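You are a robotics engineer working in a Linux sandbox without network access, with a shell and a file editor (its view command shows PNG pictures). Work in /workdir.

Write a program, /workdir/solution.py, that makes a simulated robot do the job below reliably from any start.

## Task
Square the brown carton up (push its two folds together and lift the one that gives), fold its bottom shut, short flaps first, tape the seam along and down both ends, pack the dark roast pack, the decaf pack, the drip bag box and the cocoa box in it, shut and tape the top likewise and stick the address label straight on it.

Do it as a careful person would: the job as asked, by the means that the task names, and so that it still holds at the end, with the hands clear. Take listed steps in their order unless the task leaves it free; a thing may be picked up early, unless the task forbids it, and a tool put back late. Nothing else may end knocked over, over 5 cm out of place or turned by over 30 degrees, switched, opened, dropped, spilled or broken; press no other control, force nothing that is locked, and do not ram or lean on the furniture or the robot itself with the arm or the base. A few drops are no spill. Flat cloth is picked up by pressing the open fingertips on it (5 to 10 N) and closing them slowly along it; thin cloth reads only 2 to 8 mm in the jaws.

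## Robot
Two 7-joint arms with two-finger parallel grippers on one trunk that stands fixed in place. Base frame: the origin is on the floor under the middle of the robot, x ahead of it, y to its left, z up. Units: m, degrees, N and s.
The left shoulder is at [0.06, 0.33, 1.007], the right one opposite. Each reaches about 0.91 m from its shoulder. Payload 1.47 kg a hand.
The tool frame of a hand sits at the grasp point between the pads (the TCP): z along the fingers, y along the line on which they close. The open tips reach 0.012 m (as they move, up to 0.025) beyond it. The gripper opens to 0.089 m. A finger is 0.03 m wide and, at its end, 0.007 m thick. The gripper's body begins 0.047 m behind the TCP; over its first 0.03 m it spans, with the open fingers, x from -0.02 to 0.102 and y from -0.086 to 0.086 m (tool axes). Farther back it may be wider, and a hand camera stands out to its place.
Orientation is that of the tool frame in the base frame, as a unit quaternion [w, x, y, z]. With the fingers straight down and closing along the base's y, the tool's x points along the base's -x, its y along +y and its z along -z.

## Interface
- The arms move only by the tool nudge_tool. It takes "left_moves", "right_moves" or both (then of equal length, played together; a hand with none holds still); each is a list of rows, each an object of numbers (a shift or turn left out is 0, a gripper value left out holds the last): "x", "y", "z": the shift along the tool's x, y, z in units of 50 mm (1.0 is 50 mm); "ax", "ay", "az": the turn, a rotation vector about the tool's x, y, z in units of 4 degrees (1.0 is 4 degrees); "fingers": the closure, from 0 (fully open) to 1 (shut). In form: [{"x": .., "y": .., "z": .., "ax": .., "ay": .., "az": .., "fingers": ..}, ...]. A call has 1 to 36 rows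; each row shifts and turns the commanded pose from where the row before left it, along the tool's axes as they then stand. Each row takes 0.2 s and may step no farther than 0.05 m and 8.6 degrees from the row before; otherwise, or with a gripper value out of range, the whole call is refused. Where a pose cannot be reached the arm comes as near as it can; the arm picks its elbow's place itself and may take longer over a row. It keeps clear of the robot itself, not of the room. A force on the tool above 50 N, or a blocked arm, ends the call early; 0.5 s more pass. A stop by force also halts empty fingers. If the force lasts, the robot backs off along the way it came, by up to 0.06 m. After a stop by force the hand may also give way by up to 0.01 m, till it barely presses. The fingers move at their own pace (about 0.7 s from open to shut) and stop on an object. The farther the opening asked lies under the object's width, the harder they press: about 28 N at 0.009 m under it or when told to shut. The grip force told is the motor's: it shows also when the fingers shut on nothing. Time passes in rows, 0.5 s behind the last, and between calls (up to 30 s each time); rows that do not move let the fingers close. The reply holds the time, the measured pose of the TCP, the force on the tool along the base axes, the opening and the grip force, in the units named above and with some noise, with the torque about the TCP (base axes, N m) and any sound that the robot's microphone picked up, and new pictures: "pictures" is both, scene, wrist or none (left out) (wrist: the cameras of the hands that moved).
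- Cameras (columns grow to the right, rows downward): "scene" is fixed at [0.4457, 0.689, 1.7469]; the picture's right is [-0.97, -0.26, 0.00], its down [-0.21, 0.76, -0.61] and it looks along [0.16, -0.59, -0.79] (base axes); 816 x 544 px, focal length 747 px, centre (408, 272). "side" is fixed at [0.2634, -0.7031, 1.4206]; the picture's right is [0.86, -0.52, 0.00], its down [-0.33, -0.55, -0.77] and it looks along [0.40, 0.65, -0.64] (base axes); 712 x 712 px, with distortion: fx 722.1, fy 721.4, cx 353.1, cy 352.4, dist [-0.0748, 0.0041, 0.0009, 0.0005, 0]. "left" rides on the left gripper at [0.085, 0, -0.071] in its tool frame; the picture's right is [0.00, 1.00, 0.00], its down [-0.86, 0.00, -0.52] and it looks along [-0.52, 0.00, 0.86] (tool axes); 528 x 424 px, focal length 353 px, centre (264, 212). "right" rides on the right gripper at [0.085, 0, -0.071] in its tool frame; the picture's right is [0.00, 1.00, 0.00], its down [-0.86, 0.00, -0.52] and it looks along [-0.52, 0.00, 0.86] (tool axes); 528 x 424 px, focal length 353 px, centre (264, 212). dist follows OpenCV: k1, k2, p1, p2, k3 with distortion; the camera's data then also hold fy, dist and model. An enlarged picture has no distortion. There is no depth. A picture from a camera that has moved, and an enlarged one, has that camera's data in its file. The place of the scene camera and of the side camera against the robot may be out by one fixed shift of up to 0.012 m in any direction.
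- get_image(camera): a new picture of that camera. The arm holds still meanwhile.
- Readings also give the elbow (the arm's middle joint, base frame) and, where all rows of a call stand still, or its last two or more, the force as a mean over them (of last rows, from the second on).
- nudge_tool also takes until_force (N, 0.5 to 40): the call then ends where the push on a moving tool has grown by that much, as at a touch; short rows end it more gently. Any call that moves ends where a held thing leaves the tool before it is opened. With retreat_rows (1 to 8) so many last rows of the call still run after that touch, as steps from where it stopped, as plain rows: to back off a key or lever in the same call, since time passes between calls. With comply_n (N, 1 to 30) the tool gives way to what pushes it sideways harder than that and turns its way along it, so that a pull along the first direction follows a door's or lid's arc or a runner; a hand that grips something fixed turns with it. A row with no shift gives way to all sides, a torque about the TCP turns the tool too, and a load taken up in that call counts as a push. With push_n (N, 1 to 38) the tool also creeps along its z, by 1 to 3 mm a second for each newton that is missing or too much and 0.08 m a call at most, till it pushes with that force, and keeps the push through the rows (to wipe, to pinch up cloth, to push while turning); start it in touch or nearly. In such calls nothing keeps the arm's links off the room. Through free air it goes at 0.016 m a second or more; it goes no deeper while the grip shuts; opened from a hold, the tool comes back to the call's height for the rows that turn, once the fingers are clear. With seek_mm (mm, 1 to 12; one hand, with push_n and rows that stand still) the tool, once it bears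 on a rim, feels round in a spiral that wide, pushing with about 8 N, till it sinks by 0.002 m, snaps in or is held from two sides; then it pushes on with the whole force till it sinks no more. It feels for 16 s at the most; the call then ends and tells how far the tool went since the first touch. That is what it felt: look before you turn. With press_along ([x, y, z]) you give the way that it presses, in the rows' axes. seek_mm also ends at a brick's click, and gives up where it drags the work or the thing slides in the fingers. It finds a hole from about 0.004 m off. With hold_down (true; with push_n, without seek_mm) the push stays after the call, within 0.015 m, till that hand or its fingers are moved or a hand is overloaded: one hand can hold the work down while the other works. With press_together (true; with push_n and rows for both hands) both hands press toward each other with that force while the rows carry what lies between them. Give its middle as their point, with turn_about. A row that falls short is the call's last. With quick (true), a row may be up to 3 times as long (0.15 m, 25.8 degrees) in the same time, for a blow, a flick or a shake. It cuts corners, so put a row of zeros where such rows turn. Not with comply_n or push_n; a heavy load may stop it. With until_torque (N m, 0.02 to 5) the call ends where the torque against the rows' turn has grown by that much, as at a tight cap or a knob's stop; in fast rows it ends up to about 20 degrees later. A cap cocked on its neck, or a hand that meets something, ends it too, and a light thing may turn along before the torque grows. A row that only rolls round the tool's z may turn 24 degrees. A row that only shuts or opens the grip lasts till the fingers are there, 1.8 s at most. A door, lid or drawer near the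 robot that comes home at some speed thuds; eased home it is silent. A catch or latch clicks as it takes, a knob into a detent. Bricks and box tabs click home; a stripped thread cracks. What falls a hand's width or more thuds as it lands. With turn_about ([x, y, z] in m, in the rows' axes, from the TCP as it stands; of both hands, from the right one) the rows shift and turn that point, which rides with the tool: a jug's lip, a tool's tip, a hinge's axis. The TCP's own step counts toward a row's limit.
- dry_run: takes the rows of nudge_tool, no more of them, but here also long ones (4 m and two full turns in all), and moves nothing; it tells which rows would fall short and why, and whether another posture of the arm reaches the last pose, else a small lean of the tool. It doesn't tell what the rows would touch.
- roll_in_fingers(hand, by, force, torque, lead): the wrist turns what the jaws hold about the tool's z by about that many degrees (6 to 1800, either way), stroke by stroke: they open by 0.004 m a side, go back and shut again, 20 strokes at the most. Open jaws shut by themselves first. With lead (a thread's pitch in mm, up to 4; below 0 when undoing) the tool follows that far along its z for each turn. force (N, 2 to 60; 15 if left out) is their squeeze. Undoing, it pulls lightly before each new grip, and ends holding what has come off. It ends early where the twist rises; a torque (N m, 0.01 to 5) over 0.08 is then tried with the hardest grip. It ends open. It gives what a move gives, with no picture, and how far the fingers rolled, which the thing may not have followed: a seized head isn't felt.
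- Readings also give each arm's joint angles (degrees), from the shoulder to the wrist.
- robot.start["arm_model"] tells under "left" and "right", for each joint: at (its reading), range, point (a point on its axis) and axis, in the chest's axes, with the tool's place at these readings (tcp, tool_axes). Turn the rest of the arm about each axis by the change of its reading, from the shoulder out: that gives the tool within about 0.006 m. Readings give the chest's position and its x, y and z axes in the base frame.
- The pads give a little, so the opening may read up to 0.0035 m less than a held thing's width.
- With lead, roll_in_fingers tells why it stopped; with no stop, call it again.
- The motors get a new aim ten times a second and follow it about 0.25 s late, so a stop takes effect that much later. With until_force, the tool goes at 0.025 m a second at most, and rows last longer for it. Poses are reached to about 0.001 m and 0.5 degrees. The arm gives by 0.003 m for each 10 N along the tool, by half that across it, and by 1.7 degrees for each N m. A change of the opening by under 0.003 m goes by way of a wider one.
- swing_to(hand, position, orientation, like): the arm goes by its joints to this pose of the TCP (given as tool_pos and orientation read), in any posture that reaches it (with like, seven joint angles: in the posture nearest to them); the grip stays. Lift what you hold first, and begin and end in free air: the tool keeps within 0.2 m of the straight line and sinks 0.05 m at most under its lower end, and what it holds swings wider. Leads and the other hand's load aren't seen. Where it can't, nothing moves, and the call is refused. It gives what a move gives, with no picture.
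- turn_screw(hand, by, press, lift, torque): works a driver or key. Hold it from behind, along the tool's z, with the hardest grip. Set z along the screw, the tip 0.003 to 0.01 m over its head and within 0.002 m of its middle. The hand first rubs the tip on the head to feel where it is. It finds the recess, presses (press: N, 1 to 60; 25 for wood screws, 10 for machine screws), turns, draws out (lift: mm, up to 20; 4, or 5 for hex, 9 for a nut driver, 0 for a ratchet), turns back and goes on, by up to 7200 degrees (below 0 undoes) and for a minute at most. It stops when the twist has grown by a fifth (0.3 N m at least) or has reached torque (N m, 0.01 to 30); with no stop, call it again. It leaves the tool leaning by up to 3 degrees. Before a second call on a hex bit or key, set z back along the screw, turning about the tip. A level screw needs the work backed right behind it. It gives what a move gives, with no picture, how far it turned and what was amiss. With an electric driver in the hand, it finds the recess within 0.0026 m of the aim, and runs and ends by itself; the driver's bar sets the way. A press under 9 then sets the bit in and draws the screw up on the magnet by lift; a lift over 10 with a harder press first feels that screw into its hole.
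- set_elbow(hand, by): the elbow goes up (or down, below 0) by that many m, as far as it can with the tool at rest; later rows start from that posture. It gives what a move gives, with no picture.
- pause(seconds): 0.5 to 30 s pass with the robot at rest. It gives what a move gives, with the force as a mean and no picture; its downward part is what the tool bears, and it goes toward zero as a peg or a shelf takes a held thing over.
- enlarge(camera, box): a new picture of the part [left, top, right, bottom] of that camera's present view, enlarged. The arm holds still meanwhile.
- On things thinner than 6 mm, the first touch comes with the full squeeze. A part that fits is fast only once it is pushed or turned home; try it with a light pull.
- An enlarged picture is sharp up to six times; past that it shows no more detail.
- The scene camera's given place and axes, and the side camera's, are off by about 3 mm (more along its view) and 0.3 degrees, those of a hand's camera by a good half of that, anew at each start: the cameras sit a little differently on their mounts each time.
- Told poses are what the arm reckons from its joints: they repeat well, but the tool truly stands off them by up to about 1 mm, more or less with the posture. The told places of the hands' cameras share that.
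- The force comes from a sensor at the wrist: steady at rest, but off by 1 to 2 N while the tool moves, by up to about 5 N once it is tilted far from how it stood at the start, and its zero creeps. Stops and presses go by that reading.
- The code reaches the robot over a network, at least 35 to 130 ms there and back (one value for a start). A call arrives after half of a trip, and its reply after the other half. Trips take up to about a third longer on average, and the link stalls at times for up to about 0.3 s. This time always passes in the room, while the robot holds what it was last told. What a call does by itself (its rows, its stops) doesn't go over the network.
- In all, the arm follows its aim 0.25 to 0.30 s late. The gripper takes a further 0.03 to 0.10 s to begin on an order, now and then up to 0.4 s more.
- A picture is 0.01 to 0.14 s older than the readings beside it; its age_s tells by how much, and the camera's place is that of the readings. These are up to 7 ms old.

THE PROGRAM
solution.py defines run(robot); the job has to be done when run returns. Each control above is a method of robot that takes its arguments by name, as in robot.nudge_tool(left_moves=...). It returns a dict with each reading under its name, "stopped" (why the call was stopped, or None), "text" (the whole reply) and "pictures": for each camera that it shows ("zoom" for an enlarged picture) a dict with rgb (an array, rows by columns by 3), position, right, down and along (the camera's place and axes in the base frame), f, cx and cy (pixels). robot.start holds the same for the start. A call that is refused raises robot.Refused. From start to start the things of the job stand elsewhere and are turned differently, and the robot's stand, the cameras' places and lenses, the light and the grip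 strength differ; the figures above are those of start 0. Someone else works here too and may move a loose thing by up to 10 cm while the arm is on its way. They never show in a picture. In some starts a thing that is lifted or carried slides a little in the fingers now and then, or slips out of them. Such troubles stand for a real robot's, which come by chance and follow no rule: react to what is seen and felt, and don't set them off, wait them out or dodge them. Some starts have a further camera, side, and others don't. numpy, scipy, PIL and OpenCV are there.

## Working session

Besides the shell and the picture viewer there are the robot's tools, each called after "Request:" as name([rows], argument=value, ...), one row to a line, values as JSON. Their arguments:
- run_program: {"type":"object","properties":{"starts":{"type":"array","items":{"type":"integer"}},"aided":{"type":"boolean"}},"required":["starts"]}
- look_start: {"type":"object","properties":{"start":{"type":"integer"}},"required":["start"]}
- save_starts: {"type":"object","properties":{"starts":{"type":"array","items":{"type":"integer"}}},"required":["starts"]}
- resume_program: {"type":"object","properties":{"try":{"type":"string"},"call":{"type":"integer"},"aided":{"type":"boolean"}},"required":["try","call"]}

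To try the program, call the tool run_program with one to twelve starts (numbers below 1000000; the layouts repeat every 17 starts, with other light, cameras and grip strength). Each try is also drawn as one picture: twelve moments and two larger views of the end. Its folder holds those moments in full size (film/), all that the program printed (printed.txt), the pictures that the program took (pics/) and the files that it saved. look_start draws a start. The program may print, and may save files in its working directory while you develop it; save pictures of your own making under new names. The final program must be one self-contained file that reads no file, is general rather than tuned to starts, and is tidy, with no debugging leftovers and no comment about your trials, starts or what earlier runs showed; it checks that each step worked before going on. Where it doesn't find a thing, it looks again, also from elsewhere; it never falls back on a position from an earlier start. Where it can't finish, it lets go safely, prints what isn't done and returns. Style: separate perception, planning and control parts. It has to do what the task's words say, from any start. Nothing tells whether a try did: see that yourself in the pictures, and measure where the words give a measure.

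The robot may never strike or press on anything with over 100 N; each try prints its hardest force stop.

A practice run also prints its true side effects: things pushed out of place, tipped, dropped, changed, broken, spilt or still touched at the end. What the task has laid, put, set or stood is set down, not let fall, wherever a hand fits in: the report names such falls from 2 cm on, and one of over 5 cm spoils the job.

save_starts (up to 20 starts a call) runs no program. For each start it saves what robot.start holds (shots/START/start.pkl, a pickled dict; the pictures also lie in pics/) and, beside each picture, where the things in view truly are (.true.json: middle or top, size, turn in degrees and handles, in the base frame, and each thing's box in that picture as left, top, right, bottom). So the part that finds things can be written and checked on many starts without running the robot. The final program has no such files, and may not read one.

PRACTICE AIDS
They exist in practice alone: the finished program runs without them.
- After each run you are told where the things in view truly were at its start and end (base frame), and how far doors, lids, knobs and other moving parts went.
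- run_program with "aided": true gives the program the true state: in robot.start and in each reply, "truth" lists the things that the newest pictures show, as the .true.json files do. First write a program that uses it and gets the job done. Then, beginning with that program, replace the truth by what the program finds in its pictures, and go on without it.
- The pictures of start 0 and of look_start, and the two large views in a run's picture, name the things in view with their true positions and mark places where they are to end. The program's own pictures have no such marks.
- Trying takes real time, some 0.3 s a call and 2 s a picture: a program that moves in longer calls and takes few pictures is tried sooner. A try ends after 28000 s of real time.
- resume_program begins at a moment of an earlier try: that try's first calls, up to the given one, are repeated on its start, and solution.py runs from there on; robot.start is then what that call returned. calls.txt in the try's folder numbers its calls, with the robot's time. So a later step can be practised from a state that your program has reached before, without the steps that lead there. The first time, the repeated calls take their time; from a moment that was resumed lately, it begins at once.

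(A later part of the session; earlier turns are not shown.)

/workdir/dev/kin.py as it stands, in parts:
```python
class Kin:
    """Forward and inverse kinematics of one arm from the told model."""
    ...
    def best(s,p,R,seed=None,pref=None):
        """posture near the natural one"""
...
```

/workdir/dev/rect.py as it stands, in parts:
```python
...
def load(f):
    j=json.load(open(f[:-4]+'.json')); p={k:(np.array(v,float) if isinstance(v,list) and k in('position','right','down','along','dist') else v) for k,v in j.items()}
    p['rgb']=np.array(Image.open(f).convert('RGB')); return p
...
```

View /workdir/v/a.png

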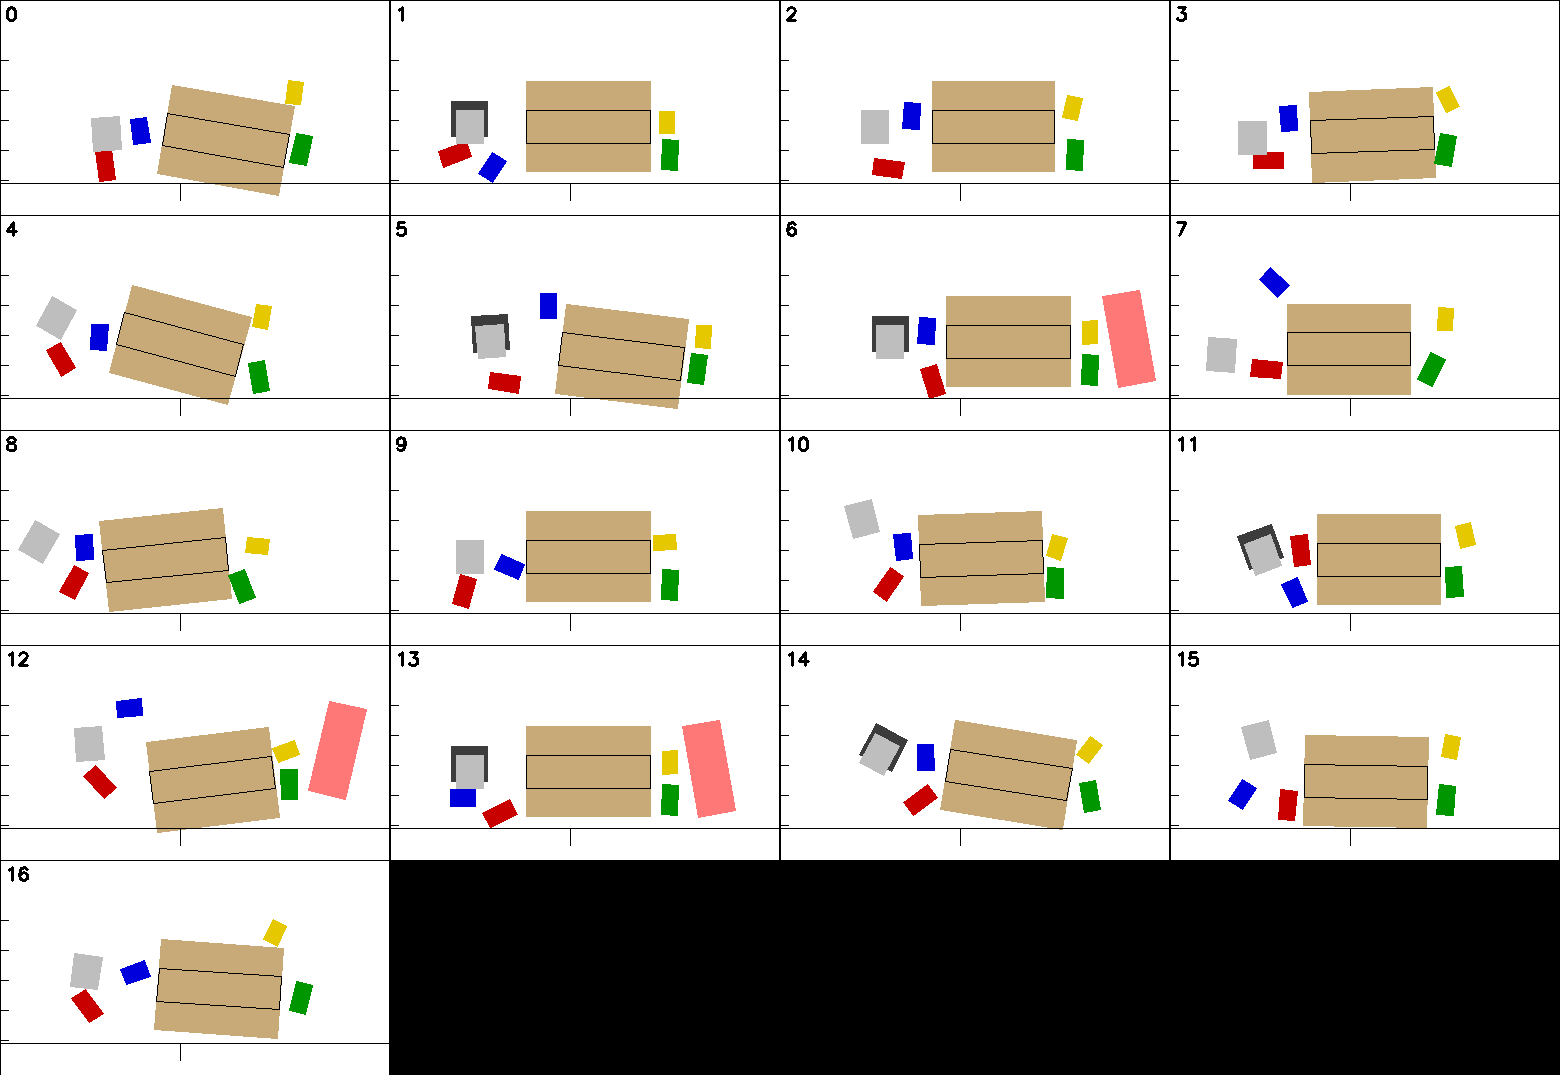

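View /tmp/a.png

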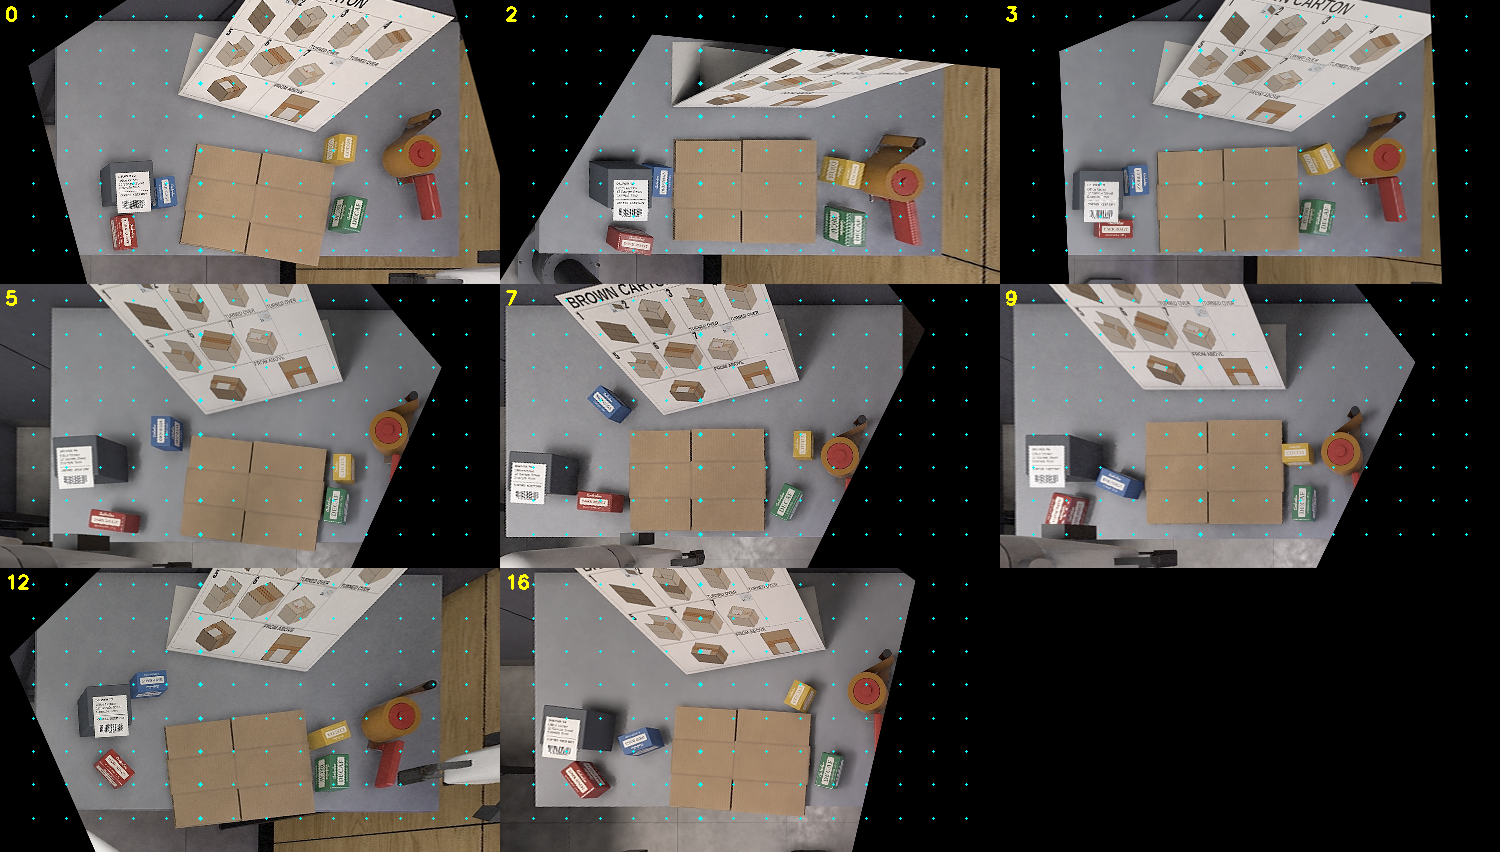

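```bash
mkdir -p /workdir/src; cd /workdir/src
cat > a_geom.py <<'E'
"""Erect a carton, tape its bottom, pack four goods in it, tape its top and label it.

The parts, in order: measures and geometry, perception, planning, control, and the job itself.
Lengths are in metres, angles in degrees, forces in newtons, and places in the base frame.
"""
import math

import cv2
import numpy as np
from scipy.optimize import least_squares
from scipy.spatial.transform import Rotation

# ----------------------------------------------------------------------------------------------
# Measures and geometry
# ----------------------------------------------------------------------------------------------
X, Y, Z = np.eye(3)
HANDS = ('left', 'right')
SIDE = {'left': 1, 'right': -1}
TABLE, TABLE_EDGE = 0.74, 0.49

LONG, SHORT, FLAP, CARD = 0.22, 0.19, 0.095, 0.0035     # inner wall lengths, flap depth, thickness
LONG_HINGE, SHORT_HINGE = 0.056, 0.052                  # heights of the flaps' creases over mid-wall
END, FLANK = LONG / 2 + CARD, SHORT / 2 + CARD          # outer faces, from the carton's middle
LID, RIM = LONG_HINGE + CARD, LONG_HINGE + FLAP         # a shut and an open end, from the middle

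GOODS = {'dark roast pack': (0.100, 0.055, 0.044), 'decaf pack': (0.100, 0.055, 0.044),
         'drip bag box': (0.085, 0.055, 0.040), 'cocoa box': (0.075, 0.050, 0.042)}
LABEL_LENGTH, LABEL_WIDTH, FEEDER_TOP = 0.110, 0.092, 0.815

# The gun's frame lies in the axis of its roll: x toward the nose, z up as it lies.
GUN_GRIP = np.array([-0.0805, -0.026, 0.006])
GUN_ROLLER = np.array([0.106, -0.059, 0.001])
GUN_MIDDLE, ROLLER_RADIUS = TABLE + 0.029, 0.012

FULL_WIDTH, TIP = 0.0888, 0.0245                        # open jaws; shut fingertips beyond the TCP
TIP_CORNERS = np.array([[i * x, j * y, z] for x, y, z in ((0.016, 0.006, TIP), (0.008, 0.013, 0.015))
                        for i in (-1, 1) for j in (-1, 1)])


class Trouble(Exception):
    """A step did not go as it should."""


def cos(degrees):
    return math.cos(math.radians(degrees))


def sin(degrees):
    return math.sin(math.radians(degrees))


def unit(v):
    return np.asarray(v, float) / np.linalg.norm(v)


def wrap(degrees, period=360):
    return (degrees + period / 2) % period - period / 2


def heading(azimuth):
    return np.array([cos(azimuth), sin(azimuth), 0.0])


def azimuth_of(v):
    return math.degrees(math.atan2(v[1], v[0]))


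def rot(axis, degrees):
    return Rotation.from_rotvec(unit(axis) * math.radians(degrees)).as_matrix()


def frame(z, x):
    """The axes (as columns) with this z and with x as near as can be to the one given."""
    z = unit(z)
    x = unit(x - z * (x @ z))
    return np.column_stack([x, np.cross(z, x), z])


def ramp(value, *knots):
    """The piecewise straight function through the (input, output) knots."""
    return float(np.interp(value, *zip(*knots)))


def sweep(start, end, step):
    """Values after start up to end, no farther apart than step."""
    return np.linspace(start, end, 1 + max(1, math.ceil(abs(end - start) / step)))[1:]


class Place:
    """Where a thing is: a point of it and its axes, turned by yaw and then pitched about its y."""

    def __init__(self, point, yaw, pitch=0.0):
        self.point, self.yaw, self.pitch = np.array(point, float), float(yaw), float(pitch)
        self.axes = rot(Z, yaw) @ rot(Y, pitch)
        self.x, self.y, self.z = self.axes.T

    def at(self, x=0.0, y=0.0, z=0.0):
        return self.point + self.axes @ (x, y, z)

    def gap_to(self, other):
        return float(np.linalg.norm((self.point - other.point)[:2]))
E
cat > c_plan.py <<'E'


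# ----------------------------------------------------------------------------------------------
# Planning: poses (point, axes) of the hands and paths made of them
# ----------------------------------------------------------------------------------------------
# The carton is worked on with its seam aslant: so the gun meets both end walls nearly head-on,
# within reach of the right arm, and the left arm stays out of its way.
WORK_POINT, WORK_YAW = np.array([0.612, -0.04, TABLE]), -47.0
SHOULDERS = {hand: np.array([0.06, 0.33 * SIDE[hand], 1.007]) for hand in HANDS}
CAMERA_POINT = np.array([0.085, 0.0, -0.071])
CAMERA_AXES = np.array([[0.0, 1.0, 0.0], [-0.855, 0.0, -0.519], [-0.519, 0.0, 0.855]]).T


def leaning(toward=0.0, tilt=0.0, camera=0.0):
    """Fingers down with the camera toward one azimuth, then the wrist leant toward another."""
    return rot(heading(toward + 90), tilt) @ frame(-Z, heading(camera))


def shifted(pose, shift):
    return pose[0] + shift, pose[1]


def closure(width):
    return float(np.clip(1 - width / FULL_WIDTH, 0, 1))


def tip_length(width):
    """How far the fingertips reach beyond the TCP at this opening."""
    return TIP + 0.070 * width - 2.364 * width ** 2


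def stretch(hand, pose):
    """The share of the arm's reach that a pose takes."""
    return np.linalg.norm(pose[0] - 0.25 * pose[1][:, 2] - SHOULDERS[hand]) / 0.735


def ready_pose(hand):
    return np.array([0.45, 0.30 * SIDE[hand], 1.08]), leaning(180, 20)


def viewing(eye, target, up=Z):
    """The pose that puts a hand's camera at eye, looking at target."""
    along, down = frame(np.subtract(target, eye), -up).T[[2, 0]]
    axes = Rotation.from_matrix(np.column_stack([np.cross(down, along), down, along]) @ CAMERA_AXES.T).as_matrix()
    return eye - axes @ CAMERA_POINT, axes


def touching(point, normal, axes):
    """Shut fingertips, centred over point, just touch the face that has this outward normal."""
    middle = axes[:, 2] * TIP
    return point - middle + normal * ((middle - TIP_CORNERS @ axes.T) @ normal).max(), axes


def pivoting(point, normal, axes):
    """The foremost corner of the shut fingertips is at point."""
    corners = TIP_CORNERS[:4] @ axes.T
    return point - corners[np.argmin(corners @ normal)], axes


def clamp_poses(box, gap, grip):
    """The open right hand square on one long wall and the left fingertip as a pivot opposite it."""
    axes = box.axes @ frame(Y, -Z)
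    right = box.at(grip[0], -FLANK - gap - tip_length(CLAMP_WIDTH), grip[1]), axes
    toward = 90 + 0.38 * box.yaw
    left = pivoting(box.at(grip[0], FLANK + gap, grip[1]), box.y, leaning(toward, 57, toward - 90))
    return {'left': left, 'right': right}


CLAMP_WIDTH = 0.066


def resting_height(pitch, bottom):
    """How high the middle of a carton on the table is; bottom is how far that end stands out."""
    upright = cos(pitch)
    return TABLE + END * abs(sin(pitch)) + (RIM * upright if upright > 0 else -bottom * upright)


def stand_up_path(tube):
    """From lying on a short wall to standing bottom-up at the work place, just off the table."""
    path = []
    for t in sweep(0, 1, 1 / 18):
        point = tube.point + t * (WORK_POINT - tube.point) * X
        point[2] = resting_height(90 * t - 90, RIM) + 0.015
        path.append(Place(point, tube.yaw, 90 * t - 90))
    start, end = path[-1].point, WORK_POINT + (RIM + 0.015) * Z
    return path + [Place(start + min(1, 1.6 * t) * (end - start), tube.yaw + t * (WORK_YAW - tube.yaw))
                   for t in sweep(0, 1, 1 / 12)]


def turn_over_path(box):
    """From bottom-up to upright at the work place, just off the table."""
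    path = []
    for t in sweep(0, 1, 1 / 36):
        point = box.point + min(1, 3 * t) * (WORK_POINT - box.point) - 0.04 * sin(180 * t) * box.x
        point[2] = resting_height(-180 * t, LID) + 0.015
        path.append(Place(point, box.yaw + min(1, 3 * t) * (WORK_YAW - box.yaw), -180 * t))
    return path


def short_flap_pose(box, end, angle, lift=0.0):
    """The right fingertips bear down on the edge of a short flap that is folded by angle."""
    inward = -end * box.x
    along, outer = Z * cos(angle) + inward * sin(angle), Z * sin(angle) - inward * cos(angle)
    axes = leaning(box.yaw - 90, ramp(angle, (25, 20), (80, 5)), box.yaw)
    edge = (box.at(end * LONG / 2, 0, SHORT_HINGE) + along * (FLAP - ramp(angle, (50, 0), (95, 0.006)))
            + outer * CARD * min(1, 0.5 + angle / 10) + inward * ramp(angle, (0, 0), (5, 0.0015), (25, 0)))
    press = ramp(angle, (20, 0.007), (45, 0.0035), (90, 0.0023))
    return edge + (lift - press) * Z - axes @ (0, -0.006 * np.sign(axes[2, 1]), TIP), axes


def short_flaps_hold(box, height):
    """The open left hand bridges both short flaps, beside the right long flap's sweep."""
    axes = leaning(box.yaw + 180, ramp(height, (0.04, 0), (0.12, 14)), box.yaw + 90)
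    return box.at(0, 0.03, SHORT_HINGE + CARD + height) - axes[:, 2] * tip_length(FULL_WIDTH), axes


def flap_hand(box, hand):
    return leaning(90, 45, 0) if hand == 'left' else leaning(box.yaw - 90, 45, box.yaw)


def long_flap_pose(box, hand, angle, gap, along=0.0):
    """A hand's fingertips over the outer face of its long flap, which is folded by angle."""
    inward = -SIDE[hand] * box.y
    up, outer = Z * cos(angle) + inward * sin(angle), Z * sin(angle) - inward * cos(angle)
    point = box.at(along, SIDE[hand] * SHORT / 2, LONG_HINGE) + up * ramp(angle, (40, 0.073), (90, 0.055))
    return touching(point + outer * (CARD + gap), outer, flap_hand(box, hand))


SEAM_HOLD_WIDTH = 0.066


def seam_hold(box, height):
    """The half-open left hand astride the seam, on the half that the gun comes to last."""
    axes = leaning(box.yaw + 180, 25, box.yaw)
    return box.at(-0.05, 0, LID + height + 0.016 * sin(25)) - axes[:, 2] * tip_length(SEAM_HOLD_WIDTH), axes


def flank_hold(box, height):
    """The shut left hand on the left long flap, clear of the gun's track."""
    return touching(box.at(-0.03, 0.072, LID + height), Z, flap_hand(box, 'left'))


def gun_grasp(gun, height=0.0):
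    return gun.at(*GUN_GRIP) + height * Z, frame(-Z, gun.x)


def roller_pose(box, x, z, swing, roller):
    """The right hand's pose with the gun's roller (at roller in the tool frame) on the seam's
    plane at (x, z), and the gun swung from upright toward the start wall by swing."""
    axes = box.axes @ rot(Y, swing) @ frame(Y, -Z)
    return box.at(x, 0, z) - axes @ roller, axes
E
cat > d_ctrl.py <<'E'


# ----------------------------------------------------------------------------------------------
# Control
# ----------------------------------------------------------------------------------------------
class Slipped(Trouble):
    """A carried thing has left the fingers."""


class Arms:
    """Moves the hands along paths given in the base frame and keeps the newest readings."""

    NATURAL_POSTURE = [0.0, 20.0, 0.0, 100.0, 0.0, 70.0, 0.0]

    def __init__(self, robot):
        self.robot, self.readings, self.sounds = robot, robot.start, ''
        self.aim = {hand: self.pose(hand) for hand in HANDS}
        self.carrying = dict.fromkeys(HANDS, False)

    def pose(self, hand):
        w, x, y, z = self.readings[hand + '_orientation']
        return np.array(self.readings[hand + '_tool_pos']), Rotation.from_quat([x, y, z, w]).as_matrix()

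    def force(self, hand):
        return np.array(self.readings[hand + '_wrist_force'])

    def width(self, hand):
        return self.readings[hand + '_width']

    def rebase(self, *hands):
        """Count further moves from the measured pose; this takes out sag and drift in free air."""
        for hand in hands or HANDS:
            self.aim[hand] = self.pose(hand)

    def _call(self, control, **arguments):
        try:
            self.readings = getattr(self.robot, control)(**arguments)
        except self.robot.Refused as refusal:
            raise Trouble('the robot refused a move: %s' % refusal) from refusal
        self.sounds += ' %s' % self.readings.get('heard', '')
        return self.readings

    def _cut_up(self, paths, step, turn):
        """The paths in equal numbers of poses that are each one row apart."""
        poses = {hand: [self.aim[hand]] for hand in paths}
        for goals in zip(*paths.values()):
            legs = {hand: (*poses[hand][-1], goal[0] - poses[hand][-1][0],
                           Rotation.from_matrix(poses[hand][-1][1].T @ goal[1]).as_rotvec())
                    for hand, goal in zip(paths, goals)}
            count = max(max(np.linalg.norm(shift) / step, math.degrees(np.linalg.norm(spin)) / turn)
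                        for _, _, shift, spin in legs.values())
            for hand, (point, axes, shift, spin) in legs.items():
                poses[hand] += [(point + t * shift, axes @ Rotation.from_rotvec(t * spin).as_matrix())
                                for t in sweep(0, 1, 1 / max(count - 1e-3, 1))]
        return {hand: poses[hand][1:] for hand in paths}

    @staticmethod
    def _row(before, after):
        shift = before[1].T @ (after[0] - before[0]) / 0.05
        spin = np.degrees(Rotation.from_matrix(before[1].T @ after[1]).as_rotvec()) / 4
        return dict(zip(('x', 'y', 'z', 'ax', 'ay', 'az'), map(float, (*shift, *spin))))

    def move(self, paths, step=0.04, turn=8.0, widths=None, guard=None):
        """Play paths ({hand: [pose, ...]}) together. With guard, stop and return False where the
        push grows by that force."""
        poses = self._cut_up(paths, step, turn)
        widths = widths or {}
        while any(poses.values()):
            call = {} if guard is None else {'until_force': guard}
            for hand, path in poses.items():
                rows = [self._row(*pair) for pair in zip([self.aim[hand]] + path, path[:36])]
                if hand in widths:
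                    rows[0]['fingers'] = closure(widths[hand])
                call[hand + '_moves'] = rows
            stopped = self._call('nudge_tool', **call)['stopped'] or ''
            if any('out of reach' in key for key in self.readings):
                self.rebase(*poses)
                raise Trouble('a pose is out of reach')
            if not stopped:
                self.aim.update({hand: path[:36][-1] for hand, path in poses.items()})
                poses = {hand: path[36:] for hand, path in poses.items()}
                continue
            self.rebase(*poses)
            if 'left the tool' in stopped:
                if any(self.carrying[hand] for hand in poses):
                    raise Slipped('a thing has slipped out of the fingers')
                done = int(stopped.split('row')[1].split()[0].strip(':,'))
                poses = self._cut_up({hand: path[min(done, len(path) - 1):] for hand, path in poses.items()},
                                     step, turn)
            elif guard is not None and 'limit' not in stopped and 'blocked' not in stopped:
                return False
            else:
                raise Trouble('the arm was ' + stopped.split(';')[0])
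        return True

    def go(self, hand, *path, width=None, **options):
        return self.move({hand: path}, widths=None if width is None else {hand: width}, **options)

    def go_both(self, *path, **options):
        """Like go, for a path of {hand: pose}."""
        return self.move({hand: [poses[hand] for poses in path] for hand in path[0]}, **options)

    def shift(self, hand, shift, **options):
        return self.go(hand, shifted(self.aim[hand], shift), **options)

    def grip(self, hand, width):
        self._call('nudge_tool', **{hand + '_moves': [{'fingers': closure(width)}]})
        return self.width(hand)

    def wait(self, seconds):
        self._call('pause', seconds=seconds)

    def swing(self, hand, pose):
        """Go to a pose in free air, in the arm's natural posture."""
        x, y, z, w = map(float, Rotation.from_matrix(pose[1]).as_quat())
        stopped = self._call('swing_to', hand=hand, position=[float(v) for v in pose[0]],
                             orientation=[w, x, y, z], like=self.NATURAL_POSTURE)['stopped']
        self.rebase(hand)
        if stopped:
            raise Trouble('the arm was ' + stopped.split(';')[0])

    def picture(self, camera):
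        try:
            return self.robot.get_image(camera=camera)['pictures'][camera]
        except self.robot.Refused as refusal:
            raise Trouble('there is no picture: %s' % refusal) from refusal
E
cat > e_job.py <<'E'


# ----------------------------------------------------------------------------------------------
# The job
# ----------------------------------------------------------------------------------------------
class Job:
    def __init__(self, robot):
        self.arms = Arms(robot)
        self.box = self.gun = None

    def home(self, *hands, **options):
        self.arms.go_both({hand: ready_pose(hand) for hand in hands or HANDS}, **options)
        self.arms.rebase(*hands)

    # Carrying the carton between both hands

    def carry(self, box, path, grip):
        arms = self.arms
        high = {hand: shifted(pose, 0.10 * Z) for hand, pose in clamp_poses(box, 0.06, grip).items()}
        arms.go_both(high, clamp_poses(box, 0.03, grip), widths={'left': 0, 'right': CLAMP_WIDTH})
        arms.rebase()
        free, gap = arms.force('left') - arms.force('right'), 0.002
        while True:
            arms.go_both(clamp_poses(box, gap, grip), step=0.006)
            squeeze = (arms.force('left') - arms.force('right') - free) @ box.y / 2
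            if squeeze > 9:
                break
            gap -= max(0.001, (10.5 - max(squeeze, 4)) / 1300)
            if gap < -0.03:
                raise Trouble('the hands have not met the carton')
        end = path[-1]
        down = Place(end.point - 0.0165 * Z, end.yaw, end.pitch)
        arms.go_both(*[clamp_poses(place, gap, grip) for place in [Place(box.point + 0.012 * Z, box.yaw, box.pitch)] + path],
                     step=0.015, turn=6)
        arms.go_both(clamp_poses(down, gap, grip), step=0.004)
        arms.go_both(clamp_poses(down, gap + 0.012, grip), step=0.004)
        arms.go_both(clamp_poses(down, 0.04, grip),
                     {hand: shifted(pose, 0.12 * Z) for hand, pose in clamp_poses(down, 0.07, grip).items()})
        self.home()
        self.box = Place(down.point + 0.0015 * Z, down.yaw)

    # Flaps

    def fold_short_flap(self, end, angle):
        arms, box = self.arms, self.box
        arms.go('right', short_flap_pose(box, end, 0, 0.035), width=0)
        arms.rebase('right')
        arms.go('right', short_flap_pose(box, end, 0, 0.011))
        arms.go('right', short_flap_pose(box, end, 0), step=0.004)
        arms.go('right', *[short_flap_pose(box, end, a) for a in sweep(0, angle, 5)])
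        arms.go('right', *[short_flap_pose(box, end, a, 0.003 + (angle - a) * 0.0002) for a in sweep(angle, 50, 10)],
                short_flap_pose(box, end, 45, 0.05))

    def fold_long_flap(self, hand):
        arms, box = self.arms, self.box
        along = -0.03 if hand == 'left' else 0.0
        arms.go(hand, long_flap_pose(box, hand, 0, 0.008, along), width=0)
        if not arms.go(hand, *[long_flap_pose(box, hand, a, -0.003, along) for a in (0, 8, 16, 24)], guard=14):
            raise Trouble('a long flap is jammed')
        arms.go(hand, *[long_flap_pose(box, hand, a, -0.003, along) for a in sweep(24, 90, 7)],
                long_flap_pose(box, hand, 90, -0.012, along), step=0.012)

    def fold_flaps(self, depth):
        arms, box = self.arms, self.box
        arms.go('right', (box.at(-0.05, -0.16, RIM + 0.06), short_flap_pose(box, -1, 0)[1]), width=0)
        for end in (-1, 1):
            self.fold_short_flap(end, depth)
        outside = shifted(long_flap_pose(box, 'right', 0, 0.09), 0.06 * Z)
        arms.go('right', outside)
        arms.go('left', shifted(short_flaps_hold(box, 0.12), 0.12 * Y), short_flaps_hold(box, 0.12), width=FULL_WIDTH)
        arms.go('left', short_flaps_hold(box, 0.08), short_flaps_hold(box, 0.04), short_flaps_hold(box, -0.008), step=0.015)
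        self.fold_long_flap('right')
        arms.go('left', short_flaps_hold(box, 0.04), short_flaps_hold(box, 0.125))
        arms.go('left', shifted(long_flap_pose(box, 'left', 0, 0.05, -0.03), 0.06 * Z), width=0)
        self.fold_long_flap('left')
        arms.wait(2)
        arms.go_both(*[{hand: long_flap_pose(box, hand, a, gap, -0.03 if hand == 'left' else 0.0) for hand in HANDS}
                       for a, gap in [(a, 0) for a in sweep(96, 36, 12)] + [(25, 0.07)]])
        self.home()

    # The tape gun

    def take_gun(self):
        arms, gun = self.arms, self.gun
        arms.go('right', shifted(gun_grasp(gun, 0.15), -0.05 * X), gun_grasp(gun, 0.06), width=0.055)
        arms.rebase('right')
        arms.go('right', gun_grasp(gun), step=0.02)
        if not 0.017 < arms.grip('right', 0) < 0.027:
            raise Trouble('the gun is not in the fingers')
        arms.carrying['right'] = True
        arms.go('right', gun_grasp(gun, 0.02), shifted(gun_grasp(gun, 0.2), -0.05 * gun.x), step=0.02)
        upright = np.array([0.44, -0.27, 1.2]), frame(Y, -Z)
        arms.go('right', (np.array([0.5, -0.38, 1.08]), leaning(-90, 30)), upright)
        stop = np.array([0.43, -0.085, 1.07])
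        arms.go('left', (stop + 0.15 * Y, frame(-Y, X)), (stop + TIP * Y, frame(-Y, X)), width=0)
        arms.rebase()
        arms.go('right', shifted(upright, 0.15 * Y), step=0.015)
        arms.go('right', shifted(upright, 0.10 * Y))

    def return_gun(self):
        arms, gun = self.arms, self.gun
        arms.go('right', (np.array([0.44, -0.2, 1.2]), frame(Y, -Z)), (np.array([0.5, -0.38, 1.08]), leaning(-90, 30)),
                shifted(gun_grasp(gun, 0.2), -0.05 * gun.x))
        arms.go('right', gun_grasp(gun, 0.14))
        arms.go('right', gun_grasp(gun, 0.02), gun_grasp(gun, -0.001), step=0.012)
        arms.carrying['right'] = False
        arms.grip('right', 0.055)
        arms.go('right', gun_grasp(gun, 0.06), shifted(gun_grasp(gun, 0.15), -0.05 * X))
        self.home('right')

    def tape(self):
        arms, box = self.arms, self.box
        roller = (GUN_ROLLER - GUN_GRIP) * (1, -1, -1)
        r, start_swing, end_swing = ROLLER_RADIUS, 64, -82

        def at(x, z, swing):
            return roller_pose(box, x, z, swing, roller)

        def roll(normal, depth, places, free, wanted):
            for place in places:
                arms.go('right', place(depth), step=0.01)
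                push = (arms.force('right') - free) @ normal
                depth += float(np.clip((wanted - push) / 1100, -0.003, 0.003))
                self.note('push %.1f depth %.1f' % (push, depth * 1000))
            return depth

        arms.go_both({'left': (np.array([0.45, 0.25, 1.12]), seam_hold(box, 0)[1]), 'right': at(0.05, LID + 0.12, 0)},
                     widths={'left': SEAM_HOLD_WIDTH})
        free_top = arms.force('right')
        arms.go('right', at(END + 0.045, LID + 0.08, 35), at(END + r + 0.02, LID - 0.055, start_swing))
        arms.go('left', seam_hold(box, 0.10), seam_hold(box, 0.07))
        arms.rebase()
        arms.go('left', seam_hold(box, -0.014), step=0.015)
        arms.go('right', at(END + r + 0.004, LID - 0.055, start_swing), step=0.01)
        free, depth, arms.sounds = arms.force('right'), 0.0, ''
        while True:
            arms.go('right', at(END + r - depth, LID - 0.055, start_swing), step=0.004)
            push = (arms.force('right') - free) @ box.x
            self.note('push %.1f depth %.1f' % (push, depth * 1000))
            if 'rip' in arms.sounds and push > 5:
                break
            depth += max(0.001, (6 - max(push, 2)) / 1300)
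            if depth > 0.03:
                raise Trouble('the tape does not stick')
        depth = roll(box.x, depth, [lambda d, z=z: at(END + r - d, LID - z, start_swing) for z in (0.033, 0.008)], free, 6)
        top = 0.007
        arms.go('right', *[at(END - 0.004 + (r + 0.004 - ramp(a, (0, depth), (90, top))) * cos(a),
                              LID - 0.004 + (r + 0.004 - ramp(a, (0, depth), (90, top))) * sin(a), start_swing * (1 - a / 90))
                           for a in sweep(0, 90, 8)], step=0.03)
        top = roll(Z, top, [lambda d, x=x: at(x, LID + r - d, 0) for x in (0.085,)], free_top, 8)
        arms.go('left', seam_hold(box, 0.0), seam_hold(box, 0.025), step=0.012)
        arms.go('left', flank_hold(box, 0.03), flank_hold(box, 0.004), width=0)
        arms.go('left', flank_hold(box, -0.015), step=0.006)
        top = roll(Z, top, [lambda d, x=x: at(x, LID + r - d, 0) for x in (0.02, -0.05, -END + 0.008)], free_top, 8)
        arms.go('right', *[at(-END + 0.004 - (r + 0.004 - ramp(a, (0, top), (90, depth))) * sin(a),
                              LID - 0.004 + (r + 0.004 - ramp(a, (0, top), (90, depth))) * cos(a), end_swing * a / 90)
                           for a in sweep(0, 90, 8)], step=0.03)
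        depth = roll(-box.x, depth, [lambda d, z=z: at(-END - r + d, LID - z, end_swing) for z in (0.012, 0.03, 0.05, 0.07)], free, 6)
        arms.sounds = ''
        for swing in (-50, -44, -40, -36, -32):
            arms.go('right', at(-END - r + depth * 0.6, LID - 0.07, swing), step=0.02)
            if 'snap' in arms.sounds:
                break
        arms.go('right', at(-END - r - 0.03, LID - 0.07, swing), at(-END - 0.06, LID + 0.05, -10))
        arms.go('left', flank_hold(box, 0.0), flank_hold(box, 0.03), step=0.012)
        self.home('left')

    def note(self, text):
        pass
E
cat > dev.py <<'E'


# ---- development overlay
import time
np.set_printoptions(precision=4, suppress=True, linewidth=200)
def fm(v,n): return '['+' '.join('%.*f'%(n,x) for x in v)+']'
T={}; LOG={'t0':time.time(),'q':True,'n':0}
def _note(r):
    for t in r.get('truth',[]) or []: T[t['name'].replace('brown carton ','')]=dict(t,clock=r.get('clock'))
def cstate():
    if 'brown carton' not in T: return ''
    c=T['brown carton']
    return 'C%s y%.0f t%.0f '%(fm(np.array(c['centre'])*1000,0),c['yaw'],c['tilt'])+' '.join('%s=%.0f'%(''.join(w[0] for w in n.replace('back','k').split()[:2]),t['now']) for n,t in sorted(T.items()) if 'now' in t and n not in('left wall','back wall') and abs(t['now'])>2)
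_call0=Arms._call
def _call(s,control,**a):
    r=_call0(s,control,**a); _note(r); LOG['n']+=1
    hs=[h for h in HANDS if h+'_moves' in a or a.get('hand')==h]
    odd=' '.join('%s'%str(r[k])[:110] for k in r if 'reach' in k or k in('heard','stopped') and r[k])
    print('%d t%.1f/%.0f '%(LOG['n'],r['clock'],time.time()-LOG['t0'])+' | '.join('%s%s F%s w%.0f q%s'%(h[0],fm(s.pose(h)[0]*1000,0),fm(s.force(h),1),s.width(h)*1000,fm(r[h+'_joint angles'],0)) for h in hs),('!! '+odd) if odd else '')
    c=cstate()
    if c!=LOG.get('c'): print('      ',c); LOG['c']=c
    return r
Arms._call=_call
def _pic(s,camera):
    r=s.robot.get_image(camera=camera); _note(r); LOG['n']+=1; print(LOG['n'],'pic',camera,cstate()); return r['pictures'][camera]
Arms.picture=_pic
Job.note=lambda s,t: print('      #',t)
def true_gun():
    g=T['red tape gun']; p=Place(g['centre'],g['yaw']); return Place(p.at(0.0355,0.0085,0),g['yaw'])
E
cat > mk.sh <<'E'
#!/bin/bash
# usage: mk.sh [experiment.py]
cd /workdir/src
if [ -n "$1" ]; then cat a_geom.py $(ls b_perc.py 2>/dev/null) c_plan.py d_ctrl.py e_job.py dev.py $1 > ../solution.py
else cat a_geom.py b_perc.py c_plan.py d_ctrl.py e_job.py > ../solution.py; fi
python3 -c "import ast;ast.parse(open('/workdir/solution.py').read())"
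E
chmod +x mk.sh
cat > x1.py <<'E'
def run(robot):
    _note(robot.start); j=Job(robot); a=j.arms
    try:
        a.go('left',shifted(a.aim['left'],0.1*Z+0.05*Y))
        for h in HANDS: a.swing(h,ready_pose(h))
        a.picture('scene')
        tube=Place([0.65,-0.0097,0.8535],0,-90)
        j.carry(tube,stand_up_path(tube),(0.03,-0.01)); a.picture('scene'); print(T['inside'])
        j.fold_flaps(98); a.picture('scene'); print(T['inside'])
        j.gun=true_gun(); j.take_gun(); a.picture('right'); print(T['red tape gun'])
    except Trouble as e: print('TROUBLE',e); a.picture('scene')
E
./mk.sh x1.py; cat ../dev/off.py
```

```text
import pickle
exec(open('/workdir/dev/base.py').read()); exec(open('/workdir/dev/kin.py').read())
S=pickle.load(open('/workdir/shots/7/start.pkl','rb'))
K={h:Kin(S['arm_model'][h],np.array(S['chest position'])) for h in HANDS}
def show(h,p,R,n=30):
    sol=K[h].all(np.array(p,float),R,n)
    seen=[]
    for q in sol:
        d=np.degrees(q); el=K[h].chain(q)[2][3]
        if el[2]<1.0 or any(np.abs(d-s).max()<40 for s in seen): continue
        seen.append(d); print('  ',np.round(d).astype(int),'elbow',el)
    print(h,p,len(sol),'solutions')
```

```bash
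cd /workdir/src; cat > /tmp/k.py <<'E'
import pickle
for f in ('a_geom','c_plan'): exec(open(f'/workdir/src/{f}.py').read())
Rot=Rotation
exec(open('/workdir/dev/kin.py').read())
S=pickle.load(open('/workdir/shots/7/start.pkl','rb'))
K={h:Kin(S['arm_model'][h],np.array(S['chest position'])) for h in HANDS}
def chk(n,h,P):
    P=P if isinstance(P,list) else [P]
    s=[stretch(h,p) for p in P]; q=K[h].best(*P[int(np.argmax(s))])
    print(n,h,'max stretch %.3f'%max(s),'first',np.round(P[0][0],3),None if q is None else np.round(q).astype(int))
if __name__=='__main__':
    tube=Place([0.65,-0.0097,0.8535],0,-90); up=Place(WORK_POINT+RIM*Z,WORK_YAW); lo=Place(WORK_POINT+LID*Z,WORK_YAW)
    for h in HANDS:
        chk('stand',h,[clamp_poses(p,0,(0.03,-0.01))[h] for p in stand_up_path(tube)])
        chk('flip',h,[clamp_poses(p,0,(0.0,-0.02))[h] for p in turn_over_path(up)])
        chk('high',h,shifted(clamp_poses(up,0.07,(0.03,-0.01))[h],0.12*Z))
        chk('long',h,[long_flap_pose(up,h,a,0,-0.03*(h=='left')) for a in (0,45,90)])
    for e in (-1,1): chk('short','right',[short_flap_pose(up,e,0,0.035),short_flap_pose(up,e,45,0.05)])
    chk('hold','left',[short_flaps_hold(up,z) for z in (0.125,0.08,0.04,0)])
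    chk('seam','left',seam_hold(up,0.1)); chk('flank','left',flank_hold(up,0.03))
    r=(GUN_ROLLER-GUN_GRIP)*(1,-1,-1)
    for b in (up,lo):
        for a in ((END+.032,LID-.055,64),(END+.045,LID+.08,35),(0.05,LID+.12,0),(-END-.012,LID-.07,-82)): chk(a,'right',roller_pose(b,*a,r))
E
python3 /tmp/k.py
```

```text
stand left max stretch 1.007 first [0.644 0.113 0.919] None
flip left max stretch 0.975 first [0.705 0.046 0.904] [  3  73  14  39  43  84 -20]
high left max stretch 1.084 first [0.778 0.071 1.009] None
long left max stretch 0.888 first [0.674 0.076 1.037] [ 3 31  8 75 43 71 -3]
stand right max stretch 0.830 first [ 0.66  -0.127  0.91 ] [-13  50  12  87  80  87 -41]
flip right max stretch 0.455 first [ 0.525 -0.119  0.895] [ -4  61  13 134 -40 -94 -17]
high right max stretch 0.346 first [ 0.495 -0.19   1.001] [  2 -16  -2 160 130  65  26]
long right max stretch 0.596 first [ 0.524 -0.122  1.037] [ 18  -5   8 131  50  16  29]
short right max stretch 0.867 first [0.534 0.04  1.091] [24 15  8 83  1 68 78]
short right max stretch 0.904 first [ 0.686 -0.124  1.091] [13 23  3 73  8 67 61]
hold left max stretch 0.972 first [ 0.632 -0.017  1.083] [30 49  3 40 -2 91 75]
seam left max stretch 0.797 first [0.572 0.002 1.074] [ 20   7  11 100   7  50 -20]
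flank left max stretch 0.841 first [0.644 0.048 1.002] [ 6 26  9 87 46 63 -7]
(0.14550000000000002, 0.004500000000000004, 64) right max stretch 0.823 first [ 0.832 -0.283  0.948] [-16  48  11  82 112  57 105]
(0.1585, 0.1395, 35) right max stretch 0.809 first [ 0.808 -0.257  1.164] [ -9  26   6  85 106  50  98]
(0.05, 0.1795, 0) right max stretch 0.672 first [ 0.665 -0.104  1.257] [ 10  -2   5 106 115  31  61]
(-0.1255, -0.010500000000000002, -82) right max stretch 0.517 first [0.4   0.18  0.939] [ 49  45  19 125  19 -84  81]
(0.14550000000000002, 0.004500000000000004, 64) right max stretch 0.844 first [ 0.832 -0.283  0.856] [-18  60  14  78 112  58  97]
(0.1585, 0.1395, 35) right max stretch 0.785 first [ 0.808 -0.257  1.073] [-11  31   7  90 112  53  85]
(0.05, 0.1795, 0) right max stretch 0.618 first [ 0.665 -0.104  1.166] [  9   1   5 115 128  38  45]
(-0.1255, -0.010500000000000002, -82) right max stretch 0.553 first [0.4   0.18  0.848] [ 48  63  19 115  14 -91  81]
```

```bash
cd /workdir/src; python3 - <<'E'
import re
p=open('c_plan.py').read()
p=p.replace("toward = 90 + 0.38 * box.yaw","toward = 90 + ramp(box.yaw, (-47, -8), (-15, 0))")
p=p.replace('''CLAMP_WIDTH = 0.066

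''','''def clamp_approach(box, grip):
    """Where the hands come from, and go to, over the things on the table."""
    poses = clamp_poses(box, 0.02, grip)
    return {'left': shifted(poses['left'], 0.08 * (Y + Z) - 0.03 * X),
            'right': shifted(poses['right'], 0.10 * Z - 0.02 * box.y)}

''')
p=p.replace('''def clamp_poses(box''','''CLAMP_WIDTH = 0.066


def clamp_poses(box''')
open('c_plan.py','w').write(p)
p=open('e_job.py').read()
p=p.replace('''        high = {hand: shifted(pose, 0.10 * Z) for hand, pose in clamp_poses(box, 0.06, grip).items()}
        arms.go_both(high, clamp_poses(box, 0.03, grip), widths''','''        arms.go_both(clamp_approach(box, grip), clamp_poses(box, 0.02, grip), widths''')
p=p.replace('''        arms.go_both(clamp_poses(down, 0.04, grip),
                     {hand: shifted(pose, 0.12 * Z) for hand, pose in clamp_poses(down, 0.07, grip).items()})''','''        arms.go_both(clamp_poses(down, 0.02, grip), clamp_approach(down, grip))''')
p=p.replace("clamp_poses(down, gap + 0.012, grip)","clamp_poses(down, gap + 0.014, grip)")
open('e_job.py','w').write(p)
E
sed -i 's/(0.03,-0.01)/(0.025,-0.01)/' x1.py; ./mk.sh x1.py
```

```text
(no output)
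```

Request:
resume_program(try="024_start7", call=17, aided=true)

```text
start 7: the program ran to its end; ended at 174 s after 52 calls; force stops 0; side effects: parcel gun is still touched; picture: runs/036_start7/film.png
truly, at the start (base frame, m): brown carton middle [0.655, 0.1, 0.742], turned -90.0 degrees; dark roast pack middle [0.588, 0.28, 0.762], turned -95.0 degrees; brown carton inside top [0.605, 0.099, 0.838], turned -90.0 degrees; decaf pack middle [0.587, -0.27, 0.762], turned -26.0 degrees; drip bag box middle [0.876, 0.254, 0.76], turned -134.0 degrees; cocoa box middle [0.754, -0.317, 0.761], turned -1.0 degrees; address label middle [0.636, 0.43, 0.815], turned -94.0 degrees; brown carton back bottom flap middle [0.551, -0.091, 0.752], turned to 0.0 degrees (shut 90.0, open 0.0); brown carton right bottom flap middle [0.555, -0.106, 0.745], turned to -0.0 degrees (shut 90.0, open 0.0); brown carton back wall middle [0.655, -0.09, 0.752], turned to 178.0 degrees (shut 90.0, open 0.0); brown carton right wall middle [0.655, -0.106, 0.745], turned to 2.0 degrees (shut 90.0, open 0.0); brown carton front bottom flap middle [0.551, 0.099, 0.742], turned to 0.0 degrees (shut 90.0, open 0.0); brown carton left bottom flap middle [0.555, 0.114, 0.749], turned to 0.0 degrees (shut 90.0, open 0.0); brown carton left wall middle [0.654, 0.115, 0.749], turned to 2.0 degrees (shut 90.0, open 0.0); brown carton back top flap middle [0.759, -0.09, 0.752], turned to 0.0 degrees (shut 90.0, open 0.0); brown carton right top flap middle [0.755, -0.105, 0.745], turned to -0.0 degrees (shut 90.0, open 0.0)
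truly, at the end (base frame, m): brown carton middle [0.695, 0.023, 0.853], turned -141.0 degrees; dark roast pack middle [0.588, 0.28, 0.762], turned -95.0 degrees; brown carton inside top [0.589, 0.001, 0.863], turned -141.0 degrees; decaf pack middle [0.587, -0.27, 0.762], turned -26.0 degrees; drip bag box middle [0.876, 0.254, 0.76], turned -134.0 degrees; cocoa box middle [0.754, -0.317, 0.761], turned -1.0 degrees; address label middle [0.636, 0.43, 0.815], turned -94.0 degrees; red tape gun middle [0.458, -0.163, 1.154], turned 96.0 degrees; brown carton left bottom flap middle [0.567, 0.048, 0.964], turned to 0.1 degrees (shut 90.0, open 0.0); brown carton back bottom flap middle [0.479, -0.017, 0.853], turned to -0.0 degrees (shut 90.0, open 0.0); brown carton left wall middle [0.629, -0.03, 0.964], turned to 83.6 degrees (shut 90.0, open 0.0); brown carton back wall middle [0.544, -0.098, 0.853], turned to 96.4 degrees (shut 90.0, open 0.0); brown carton left top flap middle [0.691, -0.108, 0.964], turned to 0.1 degrees (shut 90.0, open 0.0); brown carton back top flap middle [0.609, -0.179, 0.853], turned to 1.4 degrees (shut 90.0, open 0.0); brown carton front bottom flap middle [0.631, 0.104, 0.853], turned to 0.0 degrees (shut 90.0, open 0.0); brown carton right wall middle [0.61, -0.045, 0.742], turned to 83.6 degrees (shut 90.0, open 0.0)
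truly, parts that move: brown carton back bottom flap turns from 90 (shut) to 0 (open) degrees: 0 at the start, 0 to 0 on the way, -0 at the end; brown carton right bottom flap turns from 90 (shut) to 0 (open) degrees: -0 at the start, -0 to 0.1 on the way, 0.1 at the end; brown carton back wall turns from 90 (shut) to 0 (open) degrees: 178 at the start, 47.2 to 178 on the way, 96.4 at the end; brown carton right wall turns from 90 (shut) to 0 (open) degrees: 2 at the start, 2 to 132.8 on the way, 83.6 at the end; brown carton front bottom flap turns from 90 (shut) to 0 (open) degrees: 0 at the start, 0 to 0 on the way, 0 at the end; brown carton left bottom flap turns from 90 (shut) to 0 (open) degrees: 0 at the start, 0 to 0.1 on the way, 0.1 at the end; brown carton left wall turns from 90 (shut) to 0 (open) degrees: 2 at the start, 2 to 132.8 on the way, 83.6 at the end; brown carton back top flap turns from 90 (shut) to 0 (open) degrees: 0 at the start, 0 to 1.9 on the way, 1.4 at the end
 37 78 -19 69 83] 
       C[696 24 852] y-142 t83 rw=83
28 t117.7/160 r[643 -73 1085] F[-0.1 0.3 0.2] w0 q[-6 25 38 74 -12 72 77] 
       C[692 21 853] y-141 t86 rw=86
29 t119.6/161 r[459 -183 1097] F[0.2 0.2 0.3] w0 q[-13 -40 20 144 55 48 24] 
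30 t123.0/165 l[631 -17 1080] F[0.4 0.1 -0.6] w89 q[25 30 7 62 0 75 74] 
31 t125.6/168 l[635 -15 977] F[-1.4 6.7 28.7] w90 q[29 45 5 50 -4 84 76] 
       C[694 22 853] y-142 t84 rw=84
32 t126.8/170 r[518 -127 1038] F[0.2 -0.2 0.3] w0 q[-11 -21 31 138 62 29 20] 
33 t130.0/175 r[550 -98 1032] F[-0.1 0.0 0.2] w0 q[-12 -12 35 132 58 23 24] 
34 t132.8/180 r[575 -76 986] F[-2.1 2.0 34.5] w0 q[-10 1 39 129 67 10 12] 
       C[696 23 852] y-142 t83 rw=83
35 t134.4/182 l[630 -16 1084] F[-0.1 0.4 -0.8] w89 q[26 30 7 61 1 75 74] 
       C[697 24 852] y-142 t82 rw=82
36 t137.3/186 l[710 110 1098] F[-0.1 -0.1 -0.6] w0 q[-6 42 21 50 31 83 7] 
37 t138.3/188 l[678 81 1038] F[-0.5 0.2 -0.4] w0 q[-7 33 22 74 35 69 -0] 
38 t141.5/193 l[646 50 1037] F[-0.2 -0.2 -0.8] w0 q[-6 27 24 84 37 64 -0] 
39 t144.3/197 l[621 26 985] F[-10.7 6.9 32.3] w0 q[-5 25 26 95 42 54 -6] 
       C[698 25 852] y-142 t82 rw=82
40 t146.8/200  
41 t149.1/203 l[695 95 1066] F[-0.2 -0.3 -0.6] w0 q[-6 37 22 64 33 75 3] | r[503 -142 1062] F[0.2 0.4 0.0] w0 q[-14 -28 29 140 60 36 22] 
       C[695 23 853] y-141 t84 rw=84
42 t152.0/206 l[450 300 1079] F[0.0 -0.3 -0.2] w0 q[-14 -34 15 135 10 59 -4] | r[451 -300 1080] F[-0.1 0.4 -0.4] w0 q[-22 -36 21 135 15 60 -8] 
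43 pic scene C[695 23 853] y-141 t84 rw=84
{'name': 'brown carton inside', 'top': [0.589, 0.001, 0.863], 'size': [0.208, 0.178], 'yaw': -141.0, 'clock': None}
44 t155.5/211 r[634 -450 836] F[0.3 0.2 0.1] w55 q[-26 31 16 98 -10 52 -3] 
45 t157.1/212 r[633 -451 775] F[-0.3 0.4 -0.1] w55 q[-26 37 16 99 -14 46 -1] 
46 t158.4/214 r[633 -451 776] F[-1.2 0.5 1.6] w22 q[-26 37 16 99 -14 46 -1] 
47 t162.0/220 r[584 -449 975] F[0.0 0.3 -4.2] w22 q[-30 14 19 99 -5 69 -7] 
48 t166.3/228 r[442 -270 1201] F[0.8 -0.7 -3.7] w22 q[-42 -6 10 120 77 119 62] 
49 t170.1/234 l[430 -61 1069] F[-0.3 0.4 -0.6] w0 q[20 -2 4 135 107 73 -46] 
50 t172.8/239 r[440 -121 1200] F[1.4 -3.0 -3.4] w22 q[-34 -18 23 130 91 103 66] 
51 t173.8/241 r[440 -170 1200] F[0.6 -0.5 -3.9] w22 q[-37 -15 18 129 86 109 64] 
52 pic right C[695 23 853] y-141 t84 rw=84
{'name': 'red tape gun', 'centre': [0.458, -0.163, 1.154], 'size': [0.307, 0.125, 0.058], 'yaw': 96.0, 'tilt': 91, 'foot_top_z': [1.0, 1.308], 'handles': [[0.441, -0.165, 1.248]], 'clock': None}
```

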